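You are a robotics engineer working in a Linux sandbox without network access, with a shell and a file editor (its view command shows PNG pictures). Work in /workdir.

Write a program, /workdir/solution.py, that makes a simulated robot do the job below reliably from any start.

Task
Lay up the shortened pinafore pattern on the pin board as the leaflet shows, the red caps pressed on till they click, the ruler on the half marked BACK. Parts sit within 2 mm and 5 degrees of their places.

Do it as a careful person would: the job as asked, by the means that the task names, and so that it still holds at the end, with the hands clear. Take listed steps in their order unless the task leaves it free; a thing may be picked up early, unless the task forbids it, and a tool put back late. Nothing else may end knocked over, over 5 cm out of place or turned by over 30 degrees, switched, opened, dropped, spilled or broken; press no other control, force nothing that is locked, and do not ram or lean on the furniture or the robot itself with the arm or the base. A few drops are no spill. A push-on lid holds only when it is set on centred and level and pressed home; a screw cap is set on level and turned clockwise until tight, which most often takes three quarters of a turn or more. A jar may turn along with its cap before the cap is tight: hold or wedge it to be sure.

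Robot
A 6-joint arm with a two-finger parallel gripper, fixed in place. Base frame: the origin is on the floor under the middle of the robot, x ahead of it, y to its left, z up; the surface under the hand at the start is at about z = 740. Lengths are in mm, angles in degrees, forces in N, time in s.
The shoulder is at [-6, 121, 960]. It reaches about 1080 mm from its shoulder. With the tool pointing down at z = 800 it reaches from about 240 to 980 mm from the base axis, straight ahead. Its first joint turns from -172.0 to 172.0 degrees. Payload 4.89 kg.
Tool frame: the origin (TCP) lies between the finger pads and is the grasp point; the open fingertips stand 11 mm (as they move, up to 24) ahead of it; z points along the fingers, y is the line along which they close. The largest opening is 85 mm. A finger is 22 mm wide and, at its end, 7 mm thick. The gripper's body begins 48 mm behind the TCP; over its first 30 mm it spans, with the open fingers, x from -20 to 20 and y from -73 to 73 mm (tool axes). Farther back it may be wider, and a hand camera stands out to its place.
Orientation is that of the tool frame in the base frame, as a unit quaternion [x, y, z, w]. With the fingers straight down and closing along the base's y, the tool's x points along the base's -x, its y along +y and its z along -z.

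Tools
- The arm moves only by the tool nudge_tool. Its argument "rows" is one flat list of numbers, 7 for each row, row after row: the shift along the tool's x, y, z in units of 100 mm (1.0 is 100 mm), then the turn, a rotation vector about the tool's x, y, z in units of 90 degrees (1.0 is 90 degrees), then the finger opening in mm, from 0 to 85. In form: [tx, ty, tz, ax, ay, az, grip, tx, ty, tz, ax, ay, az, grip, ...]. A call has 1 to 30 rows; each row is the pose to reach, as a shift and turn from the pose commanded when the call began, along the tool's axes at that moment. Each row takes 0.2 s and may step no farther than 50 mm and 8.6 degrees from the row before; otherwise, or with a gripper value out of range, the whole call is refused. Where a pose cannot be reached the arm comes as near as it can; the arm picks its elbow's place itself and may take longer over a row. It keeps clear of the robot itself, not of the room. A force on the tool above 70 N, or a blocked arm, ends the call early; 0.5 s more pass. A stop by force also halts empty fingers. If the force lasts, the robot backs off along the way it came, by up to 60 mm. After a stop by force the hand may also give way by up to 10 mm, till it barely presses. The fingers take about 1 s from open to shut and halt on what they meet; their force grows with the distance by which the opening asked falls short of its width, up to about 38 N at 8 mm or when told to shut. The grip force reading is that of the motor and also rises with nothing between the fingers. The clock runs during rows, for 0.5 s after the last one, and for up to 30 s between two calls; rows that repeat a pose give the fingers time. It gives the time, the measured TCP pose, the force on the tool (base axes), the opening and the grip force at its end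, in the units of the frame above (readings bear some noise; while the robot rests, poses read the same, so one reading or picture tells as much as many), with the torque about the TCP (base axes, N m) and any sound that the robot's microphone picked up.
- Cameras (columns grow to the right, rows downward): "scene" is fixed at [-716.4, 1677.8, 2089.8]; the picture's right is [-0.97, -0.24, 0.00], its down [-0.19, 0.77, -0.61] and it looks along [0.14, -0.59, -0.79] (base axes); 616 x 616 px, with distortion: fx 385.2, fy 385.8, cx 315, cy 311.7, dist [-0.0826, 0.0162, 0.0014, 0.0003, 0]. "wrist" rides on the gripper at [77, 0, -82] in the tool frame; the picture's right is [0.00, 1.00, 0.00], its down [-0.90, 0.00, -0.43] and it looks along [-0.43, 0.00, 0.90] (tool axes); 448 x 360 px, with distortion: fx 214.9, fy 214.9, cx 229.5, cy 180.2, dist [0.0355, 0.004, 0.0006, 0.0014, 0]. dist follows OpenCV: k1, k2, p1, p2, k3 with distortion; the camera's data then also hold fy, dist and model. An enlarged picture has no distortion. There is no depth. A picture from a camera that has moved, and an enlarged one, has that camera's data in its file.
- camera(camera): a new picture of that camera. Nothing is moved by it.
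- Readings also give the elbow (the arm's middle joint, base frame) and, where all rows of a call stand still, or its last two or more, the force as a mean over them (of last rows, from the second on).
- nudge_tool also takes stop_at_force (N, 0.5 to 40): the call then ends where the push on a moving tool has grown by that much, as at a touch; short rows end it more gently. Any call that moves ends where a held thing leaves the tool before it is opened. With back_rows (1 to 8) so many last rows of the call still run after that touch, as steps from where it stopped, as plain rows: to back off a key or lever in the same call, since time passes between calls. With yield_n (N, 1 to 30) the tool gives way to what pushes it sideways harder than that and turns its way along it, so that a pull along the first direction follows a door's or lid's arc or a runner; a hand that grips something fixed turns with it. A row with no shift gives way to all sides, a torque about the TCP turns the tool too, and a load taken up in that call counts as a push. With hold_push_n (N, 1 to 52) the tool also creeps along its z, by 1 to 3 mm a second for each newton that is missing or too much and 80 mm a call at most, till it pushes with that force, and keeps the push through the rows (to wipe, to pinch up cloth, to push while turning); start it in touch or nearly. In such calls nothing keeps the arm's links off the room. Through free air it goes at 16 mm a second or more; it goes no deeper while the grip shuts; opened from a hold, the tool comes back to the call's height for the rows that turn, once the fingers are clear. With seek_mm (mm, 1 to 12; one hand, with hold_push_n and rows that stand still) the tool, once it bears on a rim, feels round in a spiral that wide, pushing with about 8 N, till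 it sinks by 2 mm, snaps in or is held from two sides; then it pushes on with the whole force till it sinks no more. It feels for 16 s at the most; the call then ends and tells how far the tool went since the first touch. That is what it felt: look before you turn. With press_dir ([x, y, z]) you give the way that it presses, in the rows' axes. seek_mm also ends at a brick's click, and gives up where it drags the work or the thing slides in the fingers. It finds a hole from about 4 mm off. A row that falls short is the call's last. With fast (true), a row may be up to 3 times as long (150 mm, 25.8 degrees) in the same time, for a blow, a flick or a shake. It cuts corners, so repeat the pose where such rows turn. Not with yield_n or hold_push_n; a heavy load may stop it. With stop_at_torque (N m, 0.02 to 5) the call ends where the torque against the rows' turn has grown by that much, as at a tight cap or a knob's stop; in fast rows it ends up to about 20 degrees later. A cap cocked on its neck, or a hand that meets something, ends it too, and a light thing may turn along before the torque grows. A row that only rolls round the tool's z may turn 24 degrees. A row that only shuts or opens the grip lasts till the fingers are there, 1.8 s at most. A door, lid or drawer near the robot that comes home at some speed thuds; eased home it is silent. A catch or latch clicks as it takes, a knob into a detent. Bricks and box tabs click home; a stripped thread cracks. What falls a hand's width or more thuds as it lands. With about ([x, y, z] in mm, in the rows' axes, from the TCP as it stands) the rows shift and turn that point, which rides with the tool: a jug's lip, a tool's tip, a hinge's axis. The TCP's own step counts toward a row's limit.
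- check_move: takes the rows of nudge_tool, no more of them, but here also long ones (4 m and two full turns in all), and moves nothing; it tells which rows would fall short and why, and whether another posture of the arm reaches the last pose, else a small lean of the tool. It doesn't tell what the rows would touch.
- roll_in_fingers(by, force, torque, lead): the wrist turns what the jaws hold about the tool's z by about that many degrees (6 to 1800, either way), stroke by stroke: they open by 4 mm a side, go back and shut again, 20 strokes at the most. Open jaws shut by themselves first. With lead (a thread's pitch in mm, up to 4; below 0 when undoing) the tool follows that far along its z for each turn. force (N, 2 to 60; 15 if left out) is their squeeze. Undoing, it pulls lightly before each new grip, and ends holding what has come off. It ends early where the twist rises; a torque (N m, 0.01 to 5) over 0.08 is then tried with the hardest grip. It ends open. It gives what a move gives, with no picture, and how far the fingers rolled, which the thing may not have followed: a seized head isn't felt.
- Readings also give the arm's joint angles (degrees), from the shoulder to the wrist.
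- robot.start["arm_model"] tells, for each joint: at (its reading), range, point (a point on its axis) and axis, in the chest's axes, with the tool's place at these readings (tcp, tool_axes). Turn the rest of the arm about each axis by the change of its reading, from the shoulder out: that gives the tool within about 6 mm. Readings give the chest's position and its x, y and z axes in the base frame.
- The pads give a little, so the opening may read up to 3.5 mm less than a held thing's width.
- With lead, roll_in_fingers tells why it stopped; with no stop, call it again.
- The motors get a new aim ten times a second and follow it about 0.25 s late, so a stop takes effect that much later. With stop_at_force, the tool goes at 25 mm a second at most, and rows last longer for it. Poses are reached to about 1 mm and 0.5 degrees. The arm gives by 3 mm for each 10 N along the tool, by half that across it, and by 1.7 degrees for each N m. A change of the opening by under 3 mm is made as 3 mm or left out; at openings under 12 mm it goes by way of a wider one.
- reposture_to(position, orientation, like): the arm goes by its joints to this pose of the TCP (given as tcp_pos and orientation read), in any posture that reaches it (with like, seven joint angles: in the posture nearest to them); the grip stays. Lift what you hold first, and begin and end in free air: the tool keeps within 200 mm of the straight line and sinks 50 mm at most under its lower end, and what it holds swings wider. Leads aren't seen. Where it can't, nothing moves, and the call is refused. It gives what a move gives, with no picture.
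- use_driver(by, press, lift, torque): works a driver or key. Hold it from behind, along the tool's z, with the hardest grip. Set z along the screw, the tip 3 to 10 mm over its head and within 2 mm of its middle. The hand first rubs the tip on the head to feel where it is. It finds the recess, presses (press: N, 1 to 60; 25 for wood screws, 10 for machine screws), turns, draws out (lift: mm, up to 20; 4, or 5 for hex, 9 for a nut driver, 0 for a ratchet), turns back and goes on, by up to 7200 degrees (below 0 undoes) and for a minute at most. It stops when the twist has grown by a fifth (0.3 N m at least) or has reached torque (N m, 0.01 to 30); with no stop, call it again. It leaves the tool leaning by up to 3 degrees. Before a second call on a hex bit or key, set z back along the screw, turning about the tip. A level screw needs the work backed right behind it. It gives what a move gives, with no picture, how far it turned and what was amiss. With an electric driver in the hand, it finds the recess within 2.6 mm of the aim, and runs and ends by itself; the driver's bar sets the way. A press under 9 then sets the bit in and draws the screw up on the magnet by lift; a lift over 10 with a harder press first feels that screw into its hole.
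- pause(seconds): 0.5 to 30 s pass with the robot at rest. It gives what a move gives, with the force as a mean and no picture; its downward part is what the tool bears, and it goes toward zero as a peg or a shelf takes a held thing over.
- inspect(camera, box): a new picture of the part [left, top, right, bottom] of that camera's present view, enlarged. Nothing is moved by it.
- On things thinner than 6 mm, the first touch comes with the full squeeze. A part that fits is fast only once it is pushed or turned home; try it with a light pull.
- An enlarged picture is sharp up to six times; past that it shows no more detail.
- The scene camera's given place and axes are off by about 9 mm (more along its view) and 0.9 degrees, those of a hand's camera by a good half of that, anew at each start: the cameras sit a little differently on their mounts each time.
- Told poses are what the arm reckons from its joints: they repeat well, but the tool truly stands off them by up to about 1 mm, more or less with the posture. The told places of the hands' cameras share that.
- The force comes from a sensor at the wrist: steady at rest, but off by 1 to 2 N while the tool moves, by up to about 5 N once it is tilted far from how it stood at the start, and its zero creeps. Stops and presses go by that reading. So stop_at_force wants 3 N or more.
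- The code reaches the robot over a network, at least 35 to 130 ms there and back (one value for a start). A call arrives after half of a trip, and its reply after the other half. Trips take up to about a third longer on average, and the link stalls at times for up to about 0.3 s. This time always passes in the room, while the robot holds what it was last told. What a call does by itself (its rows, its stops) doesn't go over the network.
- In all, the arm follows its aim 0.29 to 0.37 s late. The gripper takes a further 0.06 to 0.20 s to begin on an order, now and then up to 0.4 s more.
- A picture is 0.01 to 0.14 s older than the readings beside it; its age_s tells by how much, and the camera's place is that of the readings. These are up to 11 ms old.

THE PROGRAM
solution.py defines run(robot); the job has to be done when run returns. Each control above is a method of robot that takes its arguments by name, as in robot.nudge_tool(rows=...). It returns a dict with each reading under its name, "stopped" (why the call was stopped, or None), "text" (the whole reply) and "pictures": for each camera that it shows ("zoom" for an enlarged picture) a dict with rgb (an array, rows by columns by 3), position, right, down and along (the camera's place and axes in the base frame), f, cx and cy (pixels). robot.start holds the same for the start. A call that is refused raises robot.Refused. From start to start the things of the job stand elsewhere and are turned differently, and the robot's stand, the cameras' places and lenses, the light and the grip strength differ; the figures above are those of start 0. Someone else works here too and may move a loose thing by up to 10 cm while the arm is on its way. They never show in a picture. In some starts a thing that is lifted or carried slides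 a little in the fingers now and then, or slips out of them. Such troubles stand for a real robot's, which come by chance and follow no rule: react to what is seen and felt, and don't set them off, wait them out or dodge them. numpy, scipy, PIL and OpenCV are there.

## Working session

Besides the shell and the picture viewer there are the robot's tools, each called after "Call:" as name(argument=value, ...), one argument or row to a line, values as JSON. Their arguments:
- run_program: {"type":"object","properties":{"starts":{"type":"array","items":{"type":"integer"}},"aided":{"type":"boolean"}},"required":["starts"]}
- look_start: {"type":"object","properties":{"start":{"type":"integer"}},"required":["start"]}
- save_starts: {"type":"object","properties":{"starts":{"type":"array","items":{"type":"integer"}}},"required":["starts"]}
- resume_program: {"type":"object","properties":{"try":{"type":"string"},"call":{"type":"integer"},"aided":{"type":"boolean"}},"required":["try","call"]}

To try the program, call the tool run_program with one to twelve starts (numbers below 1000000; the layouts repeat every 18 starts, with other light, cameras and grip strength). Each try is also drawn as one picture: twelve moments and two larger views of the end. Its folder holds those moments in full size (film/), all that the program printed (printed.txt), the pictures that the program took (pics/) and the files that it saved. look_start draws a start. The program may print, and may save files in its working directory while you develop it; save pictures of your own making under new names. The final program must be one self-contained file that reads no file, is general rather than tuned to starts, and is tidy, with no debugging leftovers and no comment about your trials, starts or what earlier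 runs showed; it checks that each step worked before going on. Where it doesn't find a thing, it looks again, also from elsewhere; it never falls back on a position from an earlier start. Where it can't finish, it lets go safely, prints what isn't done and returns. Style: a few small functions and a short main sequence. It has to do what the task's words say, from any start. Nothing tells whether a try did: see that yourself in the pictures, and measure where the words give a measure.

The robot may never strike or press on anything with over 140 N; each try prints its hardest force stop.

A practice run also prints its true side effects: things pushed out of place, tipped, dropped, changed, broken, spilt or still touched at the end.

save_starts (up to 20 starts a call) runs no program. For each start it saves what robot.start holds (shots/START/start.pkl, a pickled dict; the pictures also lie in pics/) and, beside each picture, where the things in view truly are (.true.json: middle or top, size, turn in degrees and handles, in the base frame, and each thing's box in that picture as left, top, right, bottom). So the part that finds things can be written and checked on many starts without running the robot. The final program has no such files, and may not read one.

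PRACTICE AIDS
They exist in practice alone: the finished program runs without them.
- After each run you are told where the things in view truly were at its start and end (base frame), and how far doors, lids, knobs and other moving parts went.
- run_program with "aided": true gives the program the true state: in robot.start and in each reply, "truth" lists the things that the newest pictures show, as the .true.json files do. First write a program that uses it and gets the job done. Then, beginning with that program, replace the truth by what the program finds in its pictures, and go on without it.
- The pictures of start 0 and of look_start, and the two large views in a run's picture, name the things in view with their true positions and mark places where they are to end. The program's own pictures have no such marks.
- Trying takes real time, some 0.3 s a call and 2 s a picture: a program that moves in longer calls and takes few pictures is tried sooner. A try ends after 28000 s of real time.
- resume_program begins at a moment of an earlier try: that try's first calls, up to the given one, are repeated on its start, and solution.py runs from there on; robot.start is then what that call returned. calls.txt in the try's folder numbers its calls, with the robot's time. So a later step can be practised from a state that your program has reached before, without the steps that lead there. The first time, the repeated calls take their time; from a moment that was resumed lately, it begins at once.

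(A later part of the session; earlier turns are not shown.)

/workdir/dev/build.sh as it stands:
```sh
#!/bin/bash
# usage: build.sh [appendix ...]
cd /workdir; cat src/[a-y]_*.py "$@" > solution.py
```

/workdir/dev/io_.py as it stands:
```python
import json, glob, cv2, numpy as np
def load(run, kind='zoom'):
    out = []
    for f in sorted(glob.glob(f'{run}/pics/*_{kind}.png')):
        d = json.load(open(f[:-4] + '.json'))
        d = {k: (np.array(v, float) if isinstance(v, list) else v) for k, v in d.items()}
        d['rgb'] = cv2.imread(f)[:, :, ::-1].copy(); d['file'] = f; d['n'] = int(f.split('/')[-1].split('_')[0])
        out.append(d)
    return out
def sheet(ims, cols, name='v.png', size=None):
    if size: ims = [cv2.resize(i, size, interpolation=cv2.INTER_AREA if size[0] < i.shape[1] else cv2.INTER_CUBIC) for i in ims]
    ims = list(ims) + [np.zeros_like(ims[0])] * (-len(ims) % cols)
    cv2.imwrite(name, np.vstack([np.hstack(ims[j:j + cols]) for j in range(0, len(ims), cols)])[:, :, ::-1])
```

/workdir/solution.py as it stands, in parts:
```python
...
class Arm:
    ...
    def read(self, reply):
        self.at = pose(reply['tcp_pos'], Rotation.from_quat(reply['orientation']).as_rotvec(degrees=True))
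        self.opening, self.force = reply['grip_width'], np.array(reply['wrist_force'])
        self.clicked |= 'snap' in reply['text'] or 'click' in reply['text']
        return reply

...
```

```bash
cd /workdir && cat src/h_steps.py; cat dev/trace.py; cat dev/dv.py
```

```text
# ---------------------------------------------------------------- the steps

HOVER, OVER_THE_PINS, ATTEMPTS = 45.0, 25.0, 10


def let_go(bench, opening):
    """Opens the fingers and draws them back; notes where the part was left."""
    arm = bench.arm
    if arm.held:
        bench.loose.insert(0, (arm.held[0], arm.at @ arm.held[1]))
    arm.set_grip(min(opening, WIDE_OPEN))
    arm.held = None
    arm.go(line(arm.aim, arm.aim @ pose((0, 0, -25)), 8))


def lift(bench, height):
    """Lifts the held part, but lets go of it if it sticks."""
    arm, part = bench.arm, bench.arm.held[0]
    if arm.feel(raised(arm.aim, height), 6, 4) > 5:
        let_go(bench, arm.grip + 16)
        raise Trouble(f'the {part.name} did not come along')


def pick(bench, part, at, move):
    """Takes the part, after a last look that it is still there, and lifts it."""
    arm, grasp = bench.arm, move.grasp
    tool = move.start @ grasp.tool
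    arm.travel(tool @ pose((0, 0, -36)), bench.floor(), grasp.opening)
    arm.settle(tool @ pose((0, 0, -36)))
    if support([arm.look(carry(at, part.surface()))], part, at, within=1.6) < 0.5:
        raise Trouble(f'the {part.name} is no longer where it was')
    if arm.feel(tool, 5) > 3:
        raise Trouble(f'the fingers met something on their way to the {part.name}')
    arm.set_grip(grasp.width - 8)
    if not grasp.width - 4.5 < arm.opening < grasp.width + 2.5:
        let_go(bench, grasp.opening)
        raise Trouble(f'the fingers did not get hold of the {part.name}')
    arm.held = part, inv(arm.at) @ move.start
    bench.forget(at)
    lift(bench, 24)


def set_down(bench, goal, opening):
    """Lowers the held part onto a free place till it touches, and lets go."""
    arm = bench.arm
    over = arm.above(goal @ inv(arm.held[1]), bench.ground(goal[None, :2, 3])[0] + 18)
    arm.travel(over, bench.floor())
    arm.feel(raised(over, -22), 4, 1.0)
    let_go(bench, opening)


def fetch(bench, part):
    """Takes the part so that it can go on its pins, setting it down in between as often as that takes."""
    for _ in range(5):
        at = bench.find(part)
        move = plan(bench, part, at, part.alike(bench.place_of(part)), 12 if part.kind == 'cap' else 22)
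        if move is not None:
            pick(bench, part, at, move)
            return move
        move = plan_regrasp(bench, part, at)
        pick(bench, part, at, move)
        set_down(bench, move.goal, move.grasp.opening)
    raise Trouble(f'no grasp of the {part.name} fits its place')


def measure_held(bench):
    """Measures the held part in the fingers, and the pins under it."""
    arm = bench.arm
    part, held = arm.held
    view = arm.look(carry(arm.at @ held, part.surface()))
    starts = tilted(arm.at @ held, KNOB_TOP - 3, (3, 6, 10) if part.knob else ())
    starts += [arm.at @ pose(slide) @ held for slide in ((0, 0, 4), (4, 0, 0), (-4, 0, 0), (0, 0, 8))]
    share, at = best_fit([view], part, starts, slack=(10,) * 6 if part.knob else (10, 10, 0.4, 2, 2, 10), reach=2.5)
    if share < 0.55:
        raise Trouble(f'the {part.name} does not show in the fingers')
    arm.held = part, inv(arm.at) @ at
    bench.track_board([arm.look(bench.place_of(part)[:3, 3] + ring(130, 8))], bench.on_board() + [(part, at)])


def align(bench, turn):
    """Brings the held part straight over its pins; gives the TCP's pose at which it will be in its place."""
    arm, part = bench.arm, bench.arm.held[0]
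    for look in range(4):
        if look:
            measure_held(bench)
        seated = bench.place_of(part) @ turn @ inv(arm.held[1])
        hover = raised(seated, HOVER - part.seat[2, 3])
        way = carry(hover @ arm.held[1], part.holes) - carry(arm.at @ arm.held[1], part.holes)
        if not look:
            arm.travel(hover, bench.floor())
        arm.settle(hover)
        if look and np.all(abs(way) < (1.3, 1.3, 3)):
            break
    return seated


def put_on_pins(bench, move):
    """Lowers the held part onto its pins; where it meets them instead, lifts it and aims again."""
    arm, part = bench.arm, bench.arm.held[0]
    turn = inv(bench.place_of(part)) @ move.goal
    for _ in range(3):
        seated = align(bench, turn)
        arm.feel(raised(seated, OVER_THE_PINS - part.seat[2, 3]), 5)
        arm.feel(raised(seated, -1.5), 5, 0.9)
        if (arm.at - seated)[2, 3] < 2.8:
            return let_go(bench, move.grasp.opening)
        lift(bench, HOVER - part.seat[2, 3] - (arm.at - seated)[2, 3])
    raise Trouble(f'the {part.name} does not go down on its pins')


def press_home(bench, cap):
    """Presses on the cap with the shut fingertips, harder and harder till it clicks."""
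    arm = bench.arm
    top = bench.place_of(cap)[:3, 3] + [0, 0, CAP_HEIGHT + fingertip(0)]
    tool = pose(top, (0, 0, bearing(top - SHOULDER))) @ DOWNWARD
    arm.travel(raised(tool, 10), bench.floor(), 0)
    arm.settle(raised(tool, 10))
    for depth in (2, 5, 8, 11, 14):
        if not arm.clicked:
            arm.feel(raised(tool, -depth), 30, 0.8)
    arm.go(line(arm.aim, raised(tool, 10), 5))
    if not arm.clicked:
        raise Trouble(f'the {cap.name} did not click')


def free_hand(bench):
    """Sets what is still in the fingers on a free place, or notes where it fell."""
    arm = bench.arm
    if arm.held:
        arm.set_grip(arm.grip)
        part, at = arm.held[0], arm.at @ arm.held[1]
        if arm.opening > arm.grip + 3:
            spot = bench.free_spot(part, at[:3, 3])
            swing = spin(z=bearing(spot[:3, 3] - SHOULDER) - bearing(at[:3, 3] - SHOULDER))
            set_down(bench, spot @ swing @ pose(-at[:3, 3]) @ at, arm.opening + 10)
        else:
            bench.loose.insert(0, (part, pose((*at[:2, 3], bench.ground(at[None, :2, 3])[0]))))
            arm.held = None
    arm.rise(bench.floor())


def lay_up(bench, part):
    """Puts the part in its place till it is seen there, beginning anew after each mishap."""
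    bench.arm.clicked, upset = False, False
    for bench.setbacks in range(ATTEMPTS):
        try:
            if upset:
                free_hand(bench)
                bench.follow_board()
            upset = False
            if bench.setbacks and bench.shows_in_place(part):
                if part.kind == 'cap':
                    press_home(bench, part)
                return bench.note_laid(part)
            put_on_pins(bench, fetch(bench, part))
        except Trouble as trouble:
            print(f'Trying again: {trouble}.')
            upset = True
    raise Trouble(f'the {part.name} could not be laid up')


def withdraw(bench):
    """Leaves the hand empty and clear of the work."""
    try:
        free_hand(bench)
        bench.arm.rise(bench.floor() + 60)
    except Trouble as trouble:
        print(f'The hand is not clear: {trouble}.')


def run(robot):
    bench = Bench(Arm(robot))
    try:
        bench.find_board()
        bench.survey()
        for part in bench.parts:
            lay_up(bench, part)
        print('The pattern is laid up.')
    except Trouble as trouble:
        print(f'Stopped: {trouble}. Not done:', ', '.join(part.name for part in bench.parts if part not in bench.laid))
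    withdraw(bench)


# ---- dev tracing
import pickle, time, functools
np.set_printoptions(precision=2, suppress=True, linewidth=170)
_log = open('trace.txt', 'w'); _views = []; _n = [0]; _B = []
def _p(*a): print(f'[{_n[0]}]', *a, file=_log, flush=True)
def _p6(T): return None if T is None else np.r_[T[:3,3], turn_of(T)]
def _wrap(owner, name, before=None, after=None):
    f = getattr(owner, name) if owner else globals()[name]
    @functools.wraps(f)
    def g(*a, **k):
        if before: before(*a, **k)
        try: r = f(*a, **k)
        except Trouble as e:
            if not getattr(e, 'seen', 0): _p('TROUBLE in', name, e); e.seen = 1
            raise
        if after: after(r, *a, **k)
        return r
    setattr(owner, name, g) if owner else globals().__setitem__(name, g)
def _pack(v):
    d = dict(v.__dict__); d['rgb'] = v.rgb.round().astype(np.uint8); return d
def _read(r, arm, reply):
    extra = [l for l in reply['text'].splitlines() if not l.startswith(('time','tcp_pos','orientation','wrist_','joint','elbow','chest','truth','grasp_f','grip_w','mean','stopped in row','joints allow'))]
    st = reply.get('stopped')
    if st and 'as much as was asked' not in st or extra: _p('   reply:', (st or '')[:90], '|', ' / '.join(extra)[:300])
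_wrap(Arm, 'read', after=_read)
def _look(v, arm, *a): v.n = len(_views); _views.append(_pack(v))
_wrap(Arm, 'look', after=_look)
_wrap(Arm, 'feel', after=lambda r, arm, goal, force, *a: _p(f'   feel {force}: short {r:.1f} d', arm.at[:3,3]-goal[:3,3], turn_of(arm.at @ inv(goal)), 'F', arm.force))
_wrap(Arm, 'settle', after=lambda r, arm, goal: _p('   settle d', arm.at[:3,3]-goal[:3,3], turn_of(arm.at @ inv(goal))))
_wrap(Arm, 'set_grip', after=lambda r, arm, o: _p(f'   grip {o} -> {arm.opening} F', arm.force))
_wrap(Arm, 'go')
_fits = []
def _bf(r, views, shape, starts, things=(), slack=None, reach=None):
    _fits.append((shape.name, [v.n for v in views], r[1], [(s.name, a) for s, a in things]))
    _p(f'   fit#{len(_fits)-1} {shape.name} views {[v.n for v in views]} share {r[0]:.2f} at', _p6(r[1])[:3], f'tilt {tilt_of(r[1]):.1f} vs start', _p6(inv(starts[0]) @ r[1]))
_wrap(None, 'best_fit', after=_bf)
_prev = [None]
def _tb(r, b, views, things):
    _fits.append(('pin board', [v.n for v in views], b.board, [(s.name, a) for s, a in things]))
    _p(f'   board#{len(_fits)-1} share {support(views, BOARD, b.board, things):.2f}', _p6(b.board)[[0,1,2,5]])
_wrap(Bench, 'track_board', after=_tb)
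_wrap(Bench, 'find_board', after=lambda r, b: (_B.append(b), _p('board', _p6(b.board), 'mount', _p6(b.arm.mount))))
_wrap(Bench, 'survey', after=lambda r, b, *a: _p('survey', [(p.model, at[:2,3].round().tolist()) for p, at in b.loose]))
_wrap(Bench, 'shows_in_place', after=lambda r, b, p: _p('  in place', p.name, r, _p6(inv(b.place_of(p)) @ _fits[-1][2])))
_wrap(Bench, 'follow_board', after=lambda r, b: _p('  follow_board', _p6(b.board)))
_wrap(None, 'set_down', before=lambda b, g, o: _p('  set_down', g[:3,3].round(), f'tilt {tilt_of(g):.0f}'))
_wrap(None, 'press_home', before=lambda b, c: _p('  press', b.arm.clicked))
def _pick(b, part, at, m):
    g = m.grasp; a = m.start @ g.tool
    _p(f'  pick {part.name} at', at[:3,3].round(1), f'tilt {tilt_of(at):.0f} lean {180-tilt_of(g.tool):.0f} w {g.width}/{g.opening} tooltilt {180-tilt_of(a):.0f} j6 {posture(a).roll:.0f} st {posture(a).stretch:.0f} ->', m.goal[:3,3].round())
_wrap(None, 'pick', before=_pick)
_wrap(None, 'lay_up', before=lambda b, p: _p('==', p.name))
for _f in ('fetch', 'measure_held', 'align', 'put_on_pins', 'free_hand', 'lift'): _wrap(None, _f)
_run = run
class _Robot:
    def __init__(s, r): s.r = r; s.start = r.start; s.Refused = r.Refused
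    def __getattr__(s, k):
        f = getattr(s.r, k)
        def g(**kw):
            _n[0] += 1; return f(**kw)
        return g
def run(robot):
    try: _run(_Robot(robot))
    finally: pickle.dump(dict(views=_views, fits=_fits), open('trace.pkl', 'wb'))
import sys, glob
sys.path.insert(0, '/workdir/dev')
from io_ import *
for f in sorted(glob.glob('/workdir/src/[a-y]_*.py')): exec(compile(open(f).read(), f, 'exec'))
np.set_printoptions(precision=2, suppress=True, linewidth=170)
NOM = np.eye(4); NOM[:3,:3] = np.c_[[0,1,0],[-0.903,0,-0.4297],[-0.4297,0,0.903]]; NOM[:3,3] = [76.8,0,-81.2]
def mkview(d, mount=np.eye(4), opening=85):
    v = View(d, None, opening); v.tool = v.told @ inv(NOM); v.camera = v.told @ mount; v.n = d.get('n'); return v
def p6(T): return np.r_[T[:3,3], turn_of(T)]
def draw(v, items, k=2):
    im = cv2.resize(v.rgb.clip(0,255).astype(np.uint8), None, fx=k, fy=k, interpolation=cv2.INTER_CUBIC)
    for it in items:
        sh, at = it[:2]
        pts, ac, g = edge_gaps(v, sh, at, 0.75, it[2] if len(it) > 2 else ())
        if len(pts):
            for (x, y), e in zip(v.project(pts), g):
                cv2.circle(im, (int(round((x+.5)*k-.5)), int(round((y+.5)*k-.5))), 1, (0,255,255) if abs(e) < 0.5 else (255,0,255), -1)
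    return im
import pickle
def unpick(d):
    v = View.__new__(View); v.__dict__.update(d); v.rgb = v.rgb.astype(np.float32); return v
def lin(V, shape, at, f, names, reach=1.2, free=True):
    A=[];b=[]
    for v in V:
        p, ac, g = edge_gaps(v, shape, at, reach); ok=np.isfinite(g)
        if not ok.any(): continue
        l = carry(inv(at), p[ok]); n = ac[ok] @ at[:3,:3]
        cols=[np.sum(x*n,1) for x in f(l)]
        A.append(np.c_[np.array(cols).T, n, np.cross(l,n)/50] if free else np.array(cols).T); b.append(g[ok])
    A=np.vstack(A); b=np.concatenate(b); w=np.ones(len(b))
    for i in range(10):
        x=np.linalg.lstsq(np.vstack([A*w[:,None],np.eye(A.shape[1])*1.0]),np.r_[b*w,np.zeros(A.shape[1])],rcond=None)[0]; w=1/np.hypot(0.15,A@x-b)
    print('   ',{k:round(float(v),2) for k,v in zip(names,x)}, 'mad', np.median(abs(A@x-b)).round(3), len(b))
def surveys():
    out = {}
    for f in sorted(glob.glob('/workdir/runs/01[1-4]_start*/survey.pkl')): out[int(f.split('start')[1].split('/')[0])] = f
    return dict(sorted(out.items()))
SH = {p.name: p for p in the_parts()}; SH['pin board'] = BOARD
def show_fits(run, idx, cols=3, name='v.png', which=None):
    d = pickle.load(open(f'/workdir/runs/{run}/trace.pkl','rb')); ims = []
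    for i in idx:
        n, vs, at, th = d['fits'][i]
        for k in (vs if which is None else vs[:which]):
            ims.append(draw(unpick(d['views'][k]), [(SH[n], at, [(SH[a], b) for a, b in th])], 1))
    sheet(ims, cols, name, (448,358))
def show_views(run, idx, cols=3, name='v.png'):
    d = pickle.load(open(f'/workdir/runs/{run}/trace.pkl','rb'))
    sheet([d['views'][k]['rgb'] for k in idx], cols, name, (448,358))
```

```bash
cd /workdir && for s in 47 52; do echo "=== $s"; grep -n -B14 -A10 TROUBLE runs/023_start$s/trace.txt | cut -c1-200 | head -70; done
```

```text
=== 47
236-[562]    settle d [-0.38  0.05 -0.44] [-0.04  0.05  0.36]
237-[564]    fit#65 back skirt cap views [116] share 1.00 at [608.48 389.99 809.24] tilt 0.4 vs start [-0.45  0.03  0.33  0.06  0.33 -0.  ]
238-[566]    board#66 share 0.71 [645.8  410.22 750.43 -90.12]
239-[568]    settle d [ 0.13 -0.17 -0.24] [-0.07 -0.21 -0.1 ]
240-[569]    feel 5: short 0.2 d [0.03 0.03 0.16] [-0.21 -0.13 -0.11] F [-1.5 -0.7  0.3]
241-[570]    feel 5: short 6.5 d [1.03 0.63 6.36] [ 0.07 -0.29 -0.09] F [-0.5  0.6  0.7]
242-[571]    feel 6: short 0.8 d [-0.3  -0.6   0.46] [-0.12  0.45 -0.02] F [-0.6 -0.2  0.3]
243-[575]    settle d [-0.07 -0.17 -0.24] [-0.05  0.16 -0.11]
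244-[577]    fit#67 back skirt cap views [118] share 1.00 at [609.09 390.22 809.41] tilt 0.5 vs start [-0.05  0.17  0.35 -0.05  0.38  0.01]
245-[579]    board#68 share 0.63 [645.67 410.16 750.97 -90.11]
246-[582]    settle d [-0.01  0.05 -0.39] [-0.17  0.01 -0.08]
247-[583]    feel 5: short 0.5 d [-0.31 -0.05 -0.39] [-0.17  0.01 -0.08] F [-1.3 -0.8  0.7]
248-[584]    feel 5: short 10.2 d [ 0.09 -0.05 10.21] [-0.17  0.01 -0.08] F [-0.5  0.   1.2]
249-[585]    feel 6: short 0.8 d [-0.5  -0.1  -0.59] [ 0.  0. -0.] F [-0.9 -0.8 -0.3]
250:[585] TROUBLE in put_on_pins the back skirt cap does not go down on its pins
251-[586]    grip 8.0 -> 15.5 F [-0.7 -0.8 -0.4]
252-[586]   set_down [635. 169. 750.] tilt 0
253-[589]    feel 4: short 2.2 d [-0.48  0.53  2.08] [-0.05 -0.12  0.32] F [-0.6 -0.6  1. ]
254-[590]    grip 25.5 -> 25.5 F [-0.9 -0.5  0.7]
255-[599]    fit#69 pin board views [120, 121] share 0.39 at [645.42 409.6  750.94] tilt 0.0 vs start [ 0.55 -0.25 -0.02 -0.01 -0.   -0.04]
256-[599]   follow_board [645.42 409.6  750.94  -0.    -0.   -90.15]
257-[605]    board#70 share 0.97 [646.07 410.4  750.67 -90.09]
258-[605]    fit#71 back skirt cap views [122, 123] share 0.26 at [610.84 391.66 776.35] tilt 0.7 vs start [-1.21  1.19  1.17  0.66  0.22 -0.16]
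259-[605]   in place back skirt cap False [-1.21  1.19  1.17  0.66  0.22 -0.16]
260-[611]    fit#72 back skirt cap views [124, 125] share 0.99 at [632.38 169.38 749.34] tilt 0.6 vs start [ 0.11 -0.03 -1.56 -0.1  -0.57  5.6 ]
=== 52
95-[269]    settle d [-0.03  0.77  0.36] [-0.04  0.24 -0.02]
96-[271]    fit#26 back side strip views [63] share 0.99 at [633.1  306.68 806.44] tilt 2.2 vs start [-0.08 -0.72 -0.66  1.11 -2.    0.12]
97-[273]    board#27 share 0.90 [644.43 409.44 748.45 -90.14]
98-[274]    settle d [-0.56  0.13  0.02] [ 0.12 -0.12  0.18]
99-[275]    feel 5: short 0.9 d [-0.76  0.03 -0.38] [ 0.12 -0.12  0.18] F [-0.1  0.   0.5]
100-[276]    feel 5: short 1.6 d [-0.36  0.13  1.52] [-0.07  0.01  0.18] F [0.1 0.2 4.8]
101-[277]    grip 27 -> 27.2 F [0.3 0.4 0.8]
102-[285]    board#28 share 0.82 [644.01 409.48 748.13 -90.17]
103-[285]    fit#29 back side strip views [65, 66] share 0.78 at [633.   306.02 763.08] tilt 0.8 vs start [ 0.5  -0.51  0.95 -0.81 -0.21 -0.11]
104-[285]   in place back side strip True [ 0.5  -0.51  0.95 -0.81 -0.21 -0.11]
105-[285] == front joining bar
106-[291]    fit#30 front joining bar views [67, 68] share 1.00 at [523.81 -76.34 739.4 ] tilt 0.9 vs start [-0.24 -0.15  2.69  0.86  0.04  0.11]
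107-[291]   pick front joining bar at [523.8 -76.3 739.4] tilt 1 lean 0 w 56/68 tooltilt 1 j6 49 st 357 -> [626. 430. 765.]
108-[294]    settle d [ 0.16 -0.02  0.22] [ 0.09 -0.11  0.32]
109:[296] TROUBLE in pick the front joining bar is no longer where it was
110-[304]    fit#31 pin board views [70, 71] share 0.42 at [643.48 409.   748.1 ] tilt 0.0 vs start [ 0.48 -0.53 -0.03 -0.01 -0.   -0.08]
111-[304]   follow_board [643.48 409.   748.1   -0.    -0.   -90.25]
112-[310]    board#32 share 1.00 [644.07 409.51 748.61 -90.05]
113-[310]    fit#33 front joining bar views [72, 73] share 0.13 at [625.64 429.5  766.77] tilt 1.5 vs start [ 0.03 -0.05  1.66  1.43 -0.58 -0.58]
114-[310]   in place front joining bar False [ 0.03 -0.05  1.66  1.43 -0.58 -0.58]
115-[316]    fit#34 front joining bar views [74, 75] share 0.99 at [323.86 696.86 738.38] tilt 0.5 vs start [ 0.82 -0.02  0.57 -0.47 -0.26  0.83]
116-[316]   pick front joining bar at [323.9 696.9 738.4] tilt 1 lean 0 w 18/30 tooltilt 1 j6 -39 st 636 -> [626. 430. 765.]
117-[319]    settle d [-0.21  0.06 -0.16] [-0.12  0.04  0.27]
118-[322]    feel 5: short 0.6 d [-0.11  0.54 -0.06] [-0.12  0.04  0.27] F [-0.1 -0.2  0.7]
119-[323]    grip 10 -> 18.0 F [-0.1  0.   0.6]
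--
227-[588]    grip 28.0 -> 27.6 F [-0.4  0.6  0.4]
228-[596]    board#59 share 1.00 [644.04 409.39 748.27 -90.15]
229-[596]    fit#60 back bodice cap views [131, 132] share 0.98 at [643.52 389.3  773.57] tilt 0.3 vs start [ 0.1  -0.06  0.81  0.3  -0.11 -1.95]
230-[596]   in place back bodice cap True [ 0.1  -0.06  0.81  0.3  -0.11 -1.95]
231-[596]   press False
232-[599]    settle d [ 0.12  0.31 -0.17] [ 0.07 -0.22 -0.11]
233-[600]    feel 30: short 3.5 d [0.42 0.21 3.43] [ 0.07 -0.22 -0.11] F [-1.  -0.3  6.7]
234-[601]    reply:  | heard: snap
235-[601]    feel 30: short 5.3 d [0.42 0.41 5.23] [ 0.07 -0.22 -0.11] F [-3.3 -1.  11.8]
236-[602] == back skirt cap
237-[609]    fit#61 back skirt cap views [133, 134] share 0.81 at [637.05 818.29 738.02] tilt 0.7 vs start [ 0.4  -0.37 -2.29  0.09 -0.69 -0.91]
238-[609]   pick back skirt cap at [636.7 818.1 738.8] tilt 0 lean 25 w 16.0/28.0 tooltilt 25 j6 -45 st 809 -> [373. 499. 739.]
239-[612]    settle d [0.21 0.29 0.2 ] [ 0.08 -0.24  0.08]
240-[615]    feel 5: short 5.3 d [ 0.47 -1.52  5.03] [ 0.16 -0.32  0.06] F [-0.1  1.5  0.1]
241:[615] TROUBLE in pick the fingers met something on their way to the back skirt cap
242-[623]    fit#62 pin board views [136, 137] share 0.38 at [643.2  409.1  748.24] tilt 0.0 vs start [ 0.3  -0.84 -0.03 -0.01 -0.   -0.03]
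243-[623]   follow_board [643.2  409.1  748.24  -0.    -0.   -90.18]
244-[629]    board#63 share 0.98 [644.06 409.29 748.44 -90.13]
245-[629]    fit#64 back skirt cap views [138, 139] share 0.31 at [605.18 390.58 772.99] tilt 1.5 vs start [-1.2  -2.44  0.05 -0.84  1.23 -0.52]
246-[629]   in place back skirt cap False [-1.2  -2.44  0.05 -0.84  1.23 -0.52]
247-[635]    fit#65 back skirt cap views [140, 141] share 0.80 at [636.96 818.28 737.96] tilt 0.7 vs start [ 0.49 -0.38 -2.4  -0.04 -0.71  1.85]
248-[635]   pick back skirt cap at [636.6 818.1 738.8] tilt 0 lean 25 w 16.0/28.0 tooltilt 25 j6 -36 st 804 -> [373. 499. 739.]
249-[638]    settle d [ 0.31 -0.63  0.3 ] [-0.17  0.12 -0.05]
250-[641]    feel 5: short 1.2 d [-0.09  0.01  1.23] [-0.1  0.   0.1] F [0.3 0.8 3.1]
251-[642]    grip 8.0 -> 16.0 F [ 0.3 -0.8  0.4]
```

```bash
cd /workdir && for s in 49 38 44; do echo "=== $s"; grep -n -B7 -A4 TROUBLE runs/023_start$s/trace.txt | cut -c1-220 | head -70; done
```

```text
=== 49
199-[479] == back bodice cap
200-[486]    fit#58 back bodice cap views [103, 104] share 1.00 at [544.64  19.53 748.6 ] tilt 0.2 vs start [ 0.23  0.04 -2.56  0.05 -0.22  2.14]
201-[486]   pick back bodice cap at [544.6  19.5 748.1] tilt 0 lean 0 w 16.0/28.0 tooltilt 0 j6 3 st 371 -> [643. 240. 773.]
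202-[491]    settle d [-0.65  0.11 -0.02] [ 0.21 -0.15 -0.1 ]
203-[494]    feel 5: short 0.7 d [0.35 0.51 0.38] [ 0.21 -0.15 -0.1 ] F [-0.9 -0.3 -0.1]
204-[495]    grip 8.0 -> 8.9 F [-0.7 -0.4  0.2]
205-[496]    grip 28.0 -> 28.1 F [-0.2 -0.5  0. ]
206:[497] TROUBLE in pick the fingers did not get hold of the back bodice cap
207-[505]    fit#59 pin board views [106, 107] share 0.40 at [641.98 260.12 748.84] tilt 0.0 vs start [-0.2  -1.79 -0.02 -0.01 -0.   -0.02]
208-[505]   follow_board [641.98 260.12 748.84  -0.    -0.   -90.23]
209-[511]    board#60 share 0.96 [643.89 260.06 748.8  -90.19]
210-[511]    fit#61 back bodice cap views [108, 109] share 0.12 at [643.43 240.3  771.74] tilt 0.1 vs start [-0.24  0.01 -1.56 -0.08  0.04 -0.12]
=== 38
4-[81]    fit#0 front bodice views [25, 26] share 0.99 at [856.06 477.57 749.38] tilt 0.4 vs start [ 0.58 -0.83  0.41 -0.02 -0.35 -1.19]
5-[81]   pick front bodice at [856.1 477.6 749.4] tilt 0 lean 10 w 15/27 tooltilt 10 j6 110 st 799 -> [705. 237. 763.]
6-[85]    settle d [ 0.53 -0.17 -0.52] [-0.15  0.26 -0.15]
7-[88]    feel 5: short 0.2 d [-0.16  0.   -0.13] [-0.15  0.26 -0.15] F [0.1 0.  0.1]
8-[89]    grip 7 -> 14.8 F [0.  0.1 0. ]
9-[90]    feel 6: short 0.8 d [-0.06 -0.8  -0.03] [-0.15  0.26 -0.15] F [ 0.2 -0.2 -1.1]
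10-[92]    reply: stopped in row 23: the held thing left the tool; the commanded pose is now the measured on | 
11:[92] TROUBLE in go the hand was stopped on its way
12-[93]    grip 7 -> 6.5 F [-0.2  0.3 -0.3]
13-[99]    fit#1 pin board views [28, 29] share 0.37 at [749.92 258.76 748.96] tilt 0.0 vs start [-0.67  0.05 -0.02 -0.18 -0.07  0.06]
14-[99]   follow_board [749.92 258.76 748.96   0.     0.    83.7 ]
15-[105]    board#2 share 0.55 [750.22 259.62 749.25  83.65]
--
57-[187] == front skirt
58-[193]    fit#18 front skirt views [50, 51] share 0.99 at [695.33 496.06 749.37] tilt 0.4 vs start [ 0.24  0.4   0.4   0.09 -0.4  -0.58]
59-[193]   pick front skirt at [695.3 496.1 749.4] tilt 0 lean 0 w 15/27 tooltilt 0 j6 -109 st 699 -> [812. 203. 763.]
60-[198]    settle d [-0.75  0.18 -0.26] [ 0.11 -0.06  0.13]
61-[201]    feel 5: short 0.6 d [-0.6   0.03 -0.06] [ 0.15  0.05 -0.38] F [0.1 0.2 0.7]
62-[202]    grip 7 -> 6.8 F [0.1 0.2 0.5]
63-[203]    grip 27 -> 26.8 F [0.1 0.2 0.6]
64:[204] TROUBLE in pick the fingers did not get hold of the front skirt
65-[212]    fit#19 pin board views [53, 54] share 0.47 at [750.05 258.93 749.07] tilt 0.0 vs start [-0.79 -0.04 -0.01  0.   -0.    0.02]
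66-[212]   follow_board [750.05 258.93 749.07   0.     0.    83.72]
67-[218]    board#20 share 0.72 [750.19 260.22 748.88  83.56]
68-[218]    fit#21 front skirt views [55, 56] share 0.08 at [812.27 202.41 761.82] tilt 1.2 vs start [-0.48 -0.77 -1.06  0.16 -1.22  0.12]
--
117-[368]    settle d [-0.02 -0.12  0.28] [ 0.03 -0.13  0.41]
118-[369]    feel 5: short 0.9 d [ 0.18 -0.22  0.88] [ 0.03 -0.13  0.41] F [-0.3 -0.6  0.5]
119-[370]    reply: stopped in row 1: the held thing left the tool; the commanded pose is now the measured one | 
120-[370]    feel 5: short 27.4 d [ 0.18 -0.22 27.38] [ 0.03 -0.13  0.41] F [-0.5 -0.5  0.5]
121-[371]    feel 6: short 0.2 d [ 0.2  -0.1   0.08] [-0.1  -0.04  0.02] F [-0.2 -0.6 -0.9]
122-[374]    settle d [-0.02  0.58  0.08] [-0.02 -0.2  -0.09]
123-[376]    fit#37 front side strip views [95] share 0.50 at [748.09 153.36 809.32] tilt 21.7 vs start [-4.3   0.18  1.34 21.47  3.74  8.25]
124:[376] TROUBLE in measure_held the front side strip does not show in the fingers
125-[377]    grip 7 -> 5.9 F [-0.2 -0.5 -0.7]
126-[383]    fit#38 pin board views [96, 97] share 0.45 at [749.42 258.8  748.98] tilt 0.0 vs start [-1.76  0.46 -0.03  0.    0.   -0.13]
127-[383]   follow_board [749.42 258.8  748.98   0.     0.    83.48]
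128-[389]    board#39 share 0.82 [750.21 259.7  748.8   83.62]
=== 44
106-[292]    fit#30 front joining bar views [67, 68] share 0.92 at [381.   -39.91 740.44] tilt 1.0 vs start [ 0.37 -0.01  2.33  0.24 -0.99  0.99]
107-[292]   pick front joining bar at [381.  -39.9 740.4] tilt 1 lean 0 w 56/68 tooltilt 1 j6 59 st 201 -> [627. 330. 766.]
108-[297]    settle d [0.2  0.2  0.18] [-0.18 -0.21 -0.27]
109-[300]    feel 5: short 0.6 d [ 0.33  0.38 -0.33] [-0.18 -0.21 -0.27] F [-0.2  0.2  0.2]
110-[301]    grip 48 -> 56.2 F [0.  0.  0.2]
111-[302]    feel 6: short 0.8 d [0.03 0.78 0.07] [-0.18 -0.21 -0.27] F [-0.2  0.2 -0.9]
112-[304]    reply: stopped in row 9: the held thing left the tool; the commanded pose is now the measured one | 
113:[304] TROUBLE in go the hand was stopped on its way
114-[305]    grip 48 -> 47.9 F [-0.1 -0.3 -0.3]
115-[312]    fit#31 pin board views [70, 71] share 0.42 at [644.67 309.76 749.12] tilt 0.0 vs start [ 0.3  -0.43 -0.02 -0.01 -0.   -0.17]
116-[312]   follow_board [644.67 309.76 749.12  -0.    -0.   -90.2 ]
117-[318]    board#32 share 0.99 [645.34 310.36 749.86 -89.97]
```

```bash
cd /workdir && sed -n 195,300p runs/023_start47/trace.txt | cut -c1-200; cat runs/023_start47/printed.txt | tail -20
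```

```text
[477]    reply:  | heard: snap
[477]    feel 30: short 2.6 d [0.18 0.7  2.49] [ 0.04 -0.11 -0.15] F [-1.7 -1.1  6.7]
[478] == back bodice cap
[485]    fit#55 back bodice cap views [102, 103] share 0.97 at [559.48 -83.8  739.65] tilt 0.6 vs start [ 0.33 -0.01 -2.21  0.07 -0.63  0.08]
[485]   pick back bodice cap at [559.2 -84.  740.7] tilt 0 lean 0 w 16.0/28.0 tooltilt 0 j6 5 st 391 -> [646. 390. 775.]
[490]    settle d [ 0.15 -0.83  0.43] [ 0.03  0.11 -0.2 ]
[493]    feel 5: short 1.0 d [ 0.25 -0.73  0.63] [ 0.03  0.11 -0.2 ] F [-0.5 -0.7 -0.4]
[494]    grip 8.0 -> 15.5 F [-0.1 -1.  -0.3]
[495]    feel 6: short 0.6 d [ 0.05 -0.63 -0.07] [ 0.03  0.11 -0.2 ] F [-1.2  0.  -0.2]
[500]    settle d [ 0.93 -0.76  0.05] [-0.23  0.19  0.04]
[502]    fit#56 back bodice cap views [105] share 1.00 at [646.7  389.49 809.18] tilt 1.7 vs start [ 0.28 -0.22 -0.19  0.34 -1.95 -0.08]
[504]    board#57 share 0.79 [645.95 410.33 749.9  -90.01]
[507]    settle d [-0.19 -0.55  0.6 ] [0.41 0.17 0.14]
[508]    feel 5: short 0.7 d [-0.29 -0.55 -0.2 ] [0.3  0.14 0.14] F [-0.3 -0.4  0.1]
[509]    feel 5: short 3.1 d [ 0.11 -0.35  3.1 ] [0.3  0.13 0.03] F [-0.4 -0.3  1.4]
[510]    grip 28.0 -> 27.5 F [-0.6 -0.7  0.4]
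[518]    board#58 share 0.98 [646.08 410.47 750.19 -90.01]
[518]    fit#59 back bodice cap views [107, 108] share 0.97 at [645.91 390.19 775.63] tilt 0.5 vs start [ 0.28  0.23  0.94  0.52 -0.04  0.1 ]
[518]   in place back bodice cap True [ 0.28  0.23  0.94  0.52 -0.04  0.1 ]
[518]   press False
[522]    settle d [0.42 0.13 0.21] [ 0.36 -0.01 -0.08]
[523]    feel 30: short 2.6 d [0.32 0.23 2.61] [ 0.36 -0.01 -0.08] F [-0.7 -0.4  4.3]
[524]    reply:  | heard: snap
[524]    feel 30: short 4.4 d [0.42 0.33 4.41] [ 0.36 -0.01 -0.08] F [-2.4 -1.6  8.9]
[525] == back skirt cap
[532]    fit#60 back skirt cap views [109, 110] share 1.00 at [590.44 758.5  749.5 ] tilt 0.6 vs start [ 0.14  0.07 -0.73  0.35 -0.45 13.26]
[532]   pick back skirt cap at [590.3 758.4 749.7] tilt 0 lean 10 w 16.0/28.0 tooltilt 10 j6 8 st 774 -> [610. 390. 775.]
[535]    settle d [-0.39 -0.23  0.14] [ 0.05 -0.22 -0.05]
[538]    feel 5: short 0.4 d [-0.33 -0.18  0.09] [ 0.05 -0.22 -0.05] F [-1.  -0.7  0.7]
[539]    grip 8.0 -> 15.5 F [-1.1 -0.7  0.8]
[540]    feel 6: short 0.3 d [-0.13 -0.08  0.29] [ 0.05 -0.22 -0.05] F [-1.1  0.1 -0.8]
[545]    settle d [-0.11 -0.4   0.78] [ 0.05  0.27 -0.27]
[547]    fit#61 back skirt cap views [112] share 0.98 at [612.06 392.26 806.42] tilt 1.8 vs start [ 3.36  0.58 -3.42  0.48  1.41  0.04]
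[549]    board#62 share 0.82 [645.75 410.15 750.23 -90.12]
[550]    settle d [-0.19  0.37  0.  ] [ 0.07  0.15 -0.13]
[552]    fit#63 back skirt cap views [114] share 0.98 at [608.5  389.69 809.8 ] tilt 1.0 vs start [-0.96 -0.18  0.48  0.25  0.82  0.03]
[554]    board#64 share 0.73 [645.76 410.04 750.35 -90.11]
[557]    settle d [ 0.42 -0.15 -0.24] [-0.1   0.04 -0.12]
[558]    feel 5: short 0.8 d [ 0.52 -0.15  0.56] [-0.1   0.04 -0.12] F [-1.3 -0.1  0.2]
[559]    feel 5: short 10.2 d [ 0.72  0.05 10.16] [-0.1   0.04 -0.12] F [-1.  -0.3  1.3]
[560]    feel 6: short 0.8 d [-0.2   0.3  -0.74] [-0. -0. -0.] F [-0.6 -0.4  0.6]
[562]    settle d [-0.38  0.05 -0.44] [-0.04  0.05  0.36]
[564]    fit#65 back skirt cap views [116] share 1.00 at [608.48 389.99 809.24] tilt 0.4 vs start [-0.45  0.03  0.33  0.06  0.33 -0.  ]
[566]    board#66 share 0.71 [645.8  410.22 750.43 -90.12]
[568]    settle d [ 0.13 -0.17 -0.24] [-0.07 -0.21 -0.1 ]
[569]    feel 5: short 0.2 d [0.03 0.03 0.16] [-0.21 -0.13 -0.11] F [-1.5 -0.7  0.3]
[570]    feel 5: short 6.5 d [1.03 0.63 6.36] [ 0.07 -0.29 -0.09] F [-0.5  0.6  0.7]
[571]    feel 6: short 0.8 d [-0.3  -0.6   0.46] [-0.12  0.45 -0.02] F [-0.6 -0.2  0.3]
[575]    settle d [-0.07 -0.17 -0.24] [-0.05  0.16 -0.11]
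[577]    fit#67 back skirt cap views [118] share 1.00 at [609.09 390.22 809.41] tilt 0.5 vs start [-0.05  0.17  0.35 -0.05  0.38  0.01]
[579]    board#68 share 0.63 [645.67 410.16 750.97 -90.11]
[582]    settle d [-0.01  0.05 -0.39] [-0.17  0.01 -0.08]
[583]    feel 5: short 0.5 d [-0.31 -0.05 -0.39] [-0.17  0.01 -0.08] F [-1.3 -0.8  0.7]
[584]    feel 5: short 10.2 d [ 0.09 -0.05 10.21] [-0.17  0.01 -0.08] F [-0.5  0.   1.2]
[585]    feel 6: short 0.8 d [-0.5  -0.1  -0.59] [ 0.  0. -0.] F [-0.9 -0.8 -0.3]
[585] TROUBLE in put_on_pins the back skirt cap does not go down on its pins
[586]    grip 8.0 -> 15.5 F [-0.7 -0.8 -0.4]
[586]   set_down [635. 169. 750.] tilt 0
[589]    feel 4: short 2.2 d [-0.48  0.53  2.08] [-0.05 -0.12  0.32] F [-0.6 -0.6  1. ]
[590]    grip 25.5 -> 25.5 F [-0.9 -0.5  0.7]
[599]    fit#69 pin board views [120, 121] share 0.39 at [645.42 409.6  750.94] tilt 0.0 vs start [ 0.55 -0.25 -0.02 -0.01 -0.   -0.04]
[599]   follow_board [645.42 409.6  750.94  -0.    -0.   -90.15]
[605]    board#70 share 0.97 [646.07 410.4  750.67 -90.09]
[605]    fit#71 back skirt cap views [122, 123] share 0.26 at [610.84 391.66 776.35] tilt 0.7 vs start [-1.21  1.19  1.17  0.66  0.22 -0.16]
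[605]   in place back skirt cap False [-1.21  1.19  1.17  0.66  0.22 -0.16]
[611]    fit#72 back skirt cap views [124, 125] share 0.99 at [632.38 169.38 749.34] tilt 0.6 vs start [ 0.11 -0.03 -1.56 -0.1  -0.57  5.6 ]
[611]   pick back skirt cap at [632.3 169.4 749.7] tilt 0 lean 0 w 16.0/28.0 tooltilt 0 j6 -2 st 485 -> [610. 390. 775.]
[614]    settle d [ 0.22 -0.07  0.03] [ 0.35 -0.1  -0.25]
[617]    feel 5: short 0.5 d [0.32 0.33 0.23] [ 0.35 -0.1  -0.25] F [-1.3  0.   0.4]
[618]    grip 8.0 -> 15.5 F [-1.   0.2  0.3]
[619]    feel 6: short 0.5 d [0.32 0.33 0.03] [ 0.35 -0.1  -0.25] F [-0.8 -0.4 -0.5]
[622]    settle d [ 0.04  0.32 -0.  ] [ 0.08  0.06 -0.22]
[624]    fit#73 back skirt cap views [127] share 1.00 at [609.55 391.26 809.5 ] tilt 1.7 vs start [ 0.18  0.52 -0.17  0.47 -1.61 -0.28]
[626]    board#74 share 0.80 [646.05 410.21 750.1  -90.04]
[629]    settle d [ 1.09 -0.29 -0.39] [-0.33 -0.35 -0.07]
[630]    feel 5: short 0.7 d [0.69 0.01 0.21] [-0.33 -0.35 -0.07] F [-0.5 -0.4 -0.1]
[631]    feel 5: short 2.9 d [ 0.39 -0.19  2.91] [-0.25 -0.2  -0.08] F [-1.   0.6  1.4]
[632]    grip 28.0 -> 28.0 F [-0.8  0.2  0.2]
[640]    board#75 share 1.00 [646.15 410.53 750.12 -90.03]
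[640]    fit#76 back skirt cap views [129, 130] share 0.94 at [609.9  390.59 775.12] tilt 0.3 vs start [-0.04  0.16  0.5   0.25  0.09  1.68]
[640]   in place back skirt cap True [-0.04  0.16  0.5   0.25  0.09  1.68]
[640]   press False
[642]    settle d [ 0.16 -0.05 -0.02] [-0.04 -0.25 -0.12]
[643]    feel 30: short 2.8 d [0.66 0.45 2.68] [-0.04 -0.25 -0.12] F [-2.2 -0.8  6.8]
[644]    reply:  | heard: snap
[644]    feel 30: short 4.5 d [0.46 0.35 4.48] [-0.04 -0.25 -0.12] F [-3.  -1.1 10.9]
[645] == seam ruler
[652]    fit#77 seam ruler views [131, 132] share 0.98 at [705.88  42.31 749.76] tilt 0.4 vs start [-0.49  0.32  0.09 -0.19  0.35  0.45]
[652]   pick seam ruler at [705.9  42.3 749.8] tilt 0 lean 0 w 15/27 tooltilt 0 j6 82 st 537 -> [626. 332. 767.]
[657]    settle d [ 0.37 -0.16  0.34] [ 0.07 -0.12 -0.07]
[660]    feel 5: short 1.0 d [ 0.94 -0.02  0.14] [ 0.15 -0.04 -0.07] F [-0.3 -0.2 -0.1]
[661]    grip 7 -> 14.8 F [-0.6 -0.4  0.1]
[662]    feel 6: short 1.0 d [ 0.94 -0.12  0.14] [ 0.07 -0.12 -0.07] F [-0.8 -0.6 -0.5]
[667]    settle d [-1.12 -0.54 -0.75] [ 0.1  -0.05 -0.1 ]
[669]    fit#78 seam ruler views [134] share 0.98 at [626.99 331.32 808.93] tilt 0.2 vs start [-0.17  1.65  0.47  0.06 -0.27  0.05]
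[671]    board#79 share 0.84 [646.38 410.1  750.03 -90.12]
[674]    settle d [ 0.29 -0.14  0.2 ] [ 0.34 -0.18  0.03]
[675]    feel 5: short 0.8 d [ 0.69  0.26 -0.2 ] [ 0.34 -0.18  0.03] F [-0.1 -0.8  0.3]
[676]    feel 5: short 2.0 d [-0.31  0.56  1.9 ] [ 0.34 -0.18  0.03] F [-0.8 -0.4  0.6]
[677]    grip 27 -> 26.8 F [-0.5 -0.5  0.6]
[685]    board#80 share 0.86 [646.19 410.39 749.58 -90.13]
[685]    fit#81 seam ruler views [136, 137] share 0.95 at [625.75 331.92 766.86] tilt 0.5 vs start [-0.48 -0.39  0.78  0.18 -0.42  0.02]
[685]   in place seam ruler True [-0.48 -0.39  0.78  0.18 -0.42  0.02]
Trying again: the back skirt cap does not go down on its pins.
The pattern is laid up.
```

```bash
cd /workdir && for d in runs/021_start* runs/023_start*; do awk -v d=$d '/== /{name=$3" "$4" "$5} /feel 5: short/{last=$0} /grip 2[0-9.]* ->/{ if (name ~ /cap/) print d, name, last}' $d/trace.txt | cut -c1-150 | awk '{print $1,$2,$3,$9}' ; done | awk '{printf "%s ", $NF} END {print ""}'; grep -c . runs/023_start47/calls.txt; sed -n '555,572p' runs/023_start47/calls.txt | cut -c1-250
```

```text
2.6 2.2 1.9 3.1 2.8 1.0 0.6 0.5 0.5 0.4 0.6 0.2 2.5 2.0 2.5 2.6 3.1 3.0 3.0 2.6 0.6 3.0 0.6 2.6 0.8 2.0 2.7 2.8 0.9 1.0 2.2 2.3 2.9 0.3 0.2 1.8 2.3 1.6 2.3 2.1 2.2 1.4 2.7 2.8 2.6 2.6 0.5 0.5 0.9 0.4 3.1 2.6 3.0 2.0 2.7 0.7 2.5 2.7 0.4 0.4 0.6 0.5 0.6 0.3 1.2 0.2 0.7 0.2 0.8 2.7 3.1 0.3 2.0 1.8 1.7 2.0 2.6 3.0 2.5 0.2 2.9 2.1 3.1 3.0 3.3 0.9 3.1 2.6 2.4 0.4 3.0 2.5 3.4 0.8 2.6 0.8 2.8 0.4 3.3 2.6 3.1 2.8 0.8 0.9 2.9 2.6 0.3 0.6 3.1 3.2 3.2 2.3 3.1 2.6 2.9 3.2 2.1 3.1 10.2 2.9 2.4 2.7 0.7 2.9 2.6 2.5 0.5 0.4 2.6 2.2 2.8 3.8 3.8 2.1 3.0 2.4 1.1 0.7 2.7 3.3 1.2 2.9 
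686
555 836.6 s nudge_tool
556 837.5 s nudge_tool
557 838.4 s nudge_tool
558 841.4 s nudge_tool
559 844.4 s nudge_tool
560 846.5 s nudge_tool
561 847.5 s nudge_tool
562 848.4 s nudge_tool
563 849.5 s pause
564 849.7 s inspect
565 850.9 s pause
566 851.0 s inspect
567 852.2 s nudge_tool
568 853.1 s nudge_tool
569 856.1 s nudge_tool
570 859.3 s nudge_tool
571 861.6 s nudge_tool
572 862.6 s nudge_tool
```

```bash
cd /workdir && dev/build.sh && awk 'length>120 {print FILENAME": "FNR": "length}' solution.py; python -m pyflakes solution.py 2>&1 | head; python - <<'E'
import re,ast,collections
s=open('solution.py').read()
t=ast.parse(s)
names=collections.Counter(re.findall(r'[A-Za-z_]\w*',s))
for n in ast.walk(t):
    if isinstance(n,(ast.FunctionDef,ast.ClassDef)):
        if names[n.name]<2: print('unused def',n.name)
        if isinstance(n,ast.FunctionDef):
            L=n.end_lineno-n.lineno+1
            if L>21: print('long',n.name,L)
            if not ast.get_docstring(n): print('nodoc',n.name,end='; ')
    if isinstance(n,ast.Name) and isinstance(n.ctx,ast.Store) and names[n.id]<2: print('unused',n.id)
    if isinstance(n,ast.arg) and names[n.arg]<2: print('unused arg',n.arg)
E
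grep -h "Trying again" runs/02[0-3]_start*/printed.txt | sed 's/the \(front\|back\) //' | sort | uniq -c | sort -rn
```

```text
solution.py: 142: 121
solution.py: 846: 126
solution.py: 945: 121
solution.py: 962: 121
python3.13: No module named pyflakes
nodoc spin; nodoc turn_of; nodoc carry; nodoc raised; nodoc tilt_of; nodoc bearing; nodoc levelled; nodoc unit; nodoc ring; nodoc box; nodoc grid; nodoc mirrored; long edge_gaps 31
long fit 27
nodoc in_reach; nodoc disc; nodoc opened; nodoc closed; nodoc level; nodoc grasps; nodoc run; nodoc __init__; nodoc __init__; nodoc project; nodoc colours; nodoc __init__; nodoc read; nodoc rise; nodoc set_grip; nodoc __init__; nodoc near; nodoc lying; nodoc __init__; nodoc place_of; nodoc on_board; nodoc find_board; nodoc take_stock; nodoc forget; nodoc note_laid;      22 Trying again: the fingers did not get hold of skirt cap.
     11 Trying again: the camera cannot get near enough.
      9 Trying again: skirt cap was not found.
      8 Trying again: bodice cap was not found.
      5 Trying again: there is no way to take bodice cap.
      5 Trying again: the fingers did not get hold of bodice cap.
      4 Trying again: the hand was stopped on its way.
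      3 Trying again: skirt is no longer where it was.
      3 Trying again: no grasp of skirt cap fits its place.
      3 Trying again: bodice is no longer where it was.
      2 Trying again: the fingers met something on their way to skirt cap.
      2 Trying again: skirt cap is no longer where it was.
      2 Trying again: side strip is no longer where it was.
      2 Trying again: joining bar is no longer where it was.
      1 Trying again: the fingers did not get hold of skirt.
      1 Trying again: skirt cap does not go down on its pins.
      1 Trying again: side strip does not show in the fingers.
```

```bash
cd /workdir && ls runs/023_start38 && sed -n 115,150p runs/023_start38/trace.txt | cut -c1-190; cat runs/023_start38/printed.txt
```

```text
calls.txt
film
film.png
pics
printed.txt
solution.py
trace.pkl
trace.txt
[365]    fit#35 front side strip views [93] share 0.99 at [748.6  156.78 808.32] tilt 0.3 vs start [ 0.33  0.46 -0.17  0.33  0.27  0.11]
[367]    board#36 share 0.95 [750.07 260.5  749.01  83.62]
[368]    settle d [-0.02 -0.12  0.28] [ 0.03 -0.13  0.41]
[369]    feel 5: short 0.9 d [ 0.18 -0.22  0.88] [ 0.03 -0.13  0.41] F [-0.3 -0.6  0.5]
[370]    reply: stopped in row 1: the held thing left the tool; the commanded pose is now the measured one | 
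[370]    feel 5: short 27.4 d [ 0.18 -0.22 27.38] [ 0.03 -0.13  0.41] F [-0.5 -0.5  0.5]
[371]    feel 6: short 0.2 d [ 0.2  -0.1   0.08] [-0.1  -0.04  0.02] F [-0.2 -0.6 -0.9]
[374]    settle d [-0.02  0.58  0.08] [-0.02 -0.2  -0.09]
[376]    fit#37 front side strip views [95] share 0.50 at [748.09 153.36 809.32] tilt 21.7 vs start [-4.3   0.18  1.34 21.47  3.74  8.25]
[376] TROUBLE in measure_held the front side strip does not show in the fingers
[377]    grip 7 -> 5.9 F [-0.2 -0.5 -0.7]
[383]    fit#38 pin board views [96, 97] share 0.45 at [749.42 258.8  748.98] tilt 0.0 vs start [-1.76  0.46 -0.03  0.    0.   -0.13]
[383]   follow_board [749.42 258.8  748.98   0.     0.    83.48]
[389]    board#39 share 0.82 [750.21 259.7  748.8   83.62]
[389]    fit#40 front side strip views [98, 99] share 0.22 at [748.36 156.79 762.11] tilt 2.0 vs start [ 0.52  0.61 -0.69  1.74  0.96  0.2 ]
[389]   in place front side strip False [ 0.52  0.61 -0.69  1.74  0.96  0.2 ]
[395]    fit#41 front side strip views [100, 101] share 0.58 at [752.78 157.48 767.15] tilt 0.9 vs start [ 0.22  3.87  9.78 -0.61 -0.7   1.62]
[440] survey [('bar', [699.0, -214.0]), ('back side strip', [855.0, -50.0]), ('bar', [547.0, 574.0]), ('front side strip', [753.0, 156.0]), ('seam ruler', [855.0, -108.0]), ('cap', [502.0, 4
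[446]    fit#42 front side strip views [117, 118] share 0.88 at [751.77 158.3  773.71] tilt 22.6 vs start [ 0.49  1.39  8.69  9.29 20.64 -0.8 ]
[446]   pick front side strip at [751.8 158.3 773.7] tilt 23 lean 0 w 15/27 tooltilt 23 j6 6 st 678 -> [749. 156. 763.]
[449]    settle d [ 0.19  0.2  -0.4 ] [-0.13 -0.21 -0.09]
[452]    feel 5: short 0.7 d [ 0.01  0.23 -0.67] [-0.13 -0.21 -0.09] F [-0.5 -0.4 -0.1]
[453]    grip 7 -> 14.4 F [-0.4 -0.4  0.1]
[454]    feel 6: short 0.5 d [ 0.11  0.43 -0.17] [-0.13 -0.21 -0.09] F [-1.  -0.5 -0.8]
[459]    settle d [ 0.36 -0.21  0.11] [-0.11 -0.08  0.04]
[461]    fit#43 front side strip views [120] share 0.95 at [749.89 156.3  807.63] tilt 1.5 vs start [ 0.41 -0.44 -0.27 -1.3   0.56 -0.64]
[463]    board#44 share 0.96 [750.64 260.03 748.6   83.68]
[465]    settle d [ 0.37 -0.41 -0.08] [0.32 0.08 0.26]
[466]    feel 5: short 1.2 d [ 1.07 -0.21 -0.48] [0.21 0.08 0.26] F [ 0.  -0.2  0.2]
[467]    feel 5: short 9.7 d [-0.23  0.19  9.72] [0.21 0.08 0.26] F [-0.5  0.   0.3]
[468]    feel 6: short 0.8 d [0.7  0.   0.32] [-0. -0. -0.] F [-0.4 -0.1 -0.5]
[470]    settle d [0.47 0.19 0.12] [ 0.2   0.08 -0.31]
[472]    fit#45 front side strip views [122] share 0.95 at [750.36 156.94 807.88] tilt 3.4 vs start [ 0.16 -0.48  0.16 -3.52  0.18 -0.29]
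[474]    board#46 share 0.94 [750.5  260.21 748.45  83.76]
[476]    settle d [-0.28 -0.09 -0.12] [-0.08 -0.07 -0.21]
[478]    fit#47 front side strip views [124] share 0.93 at [749.5  156.45 806.78] tilt 0.6 vs start [-0.12 -0.2  -0.54  0.66 -0.02  0.25]
Trying again: the hand was stopped on its way.
Trying again: the fingers did not get hold of the front skirt.
Trying again: the front side strip does not show in the fingers.
The pattern is laid up.
```

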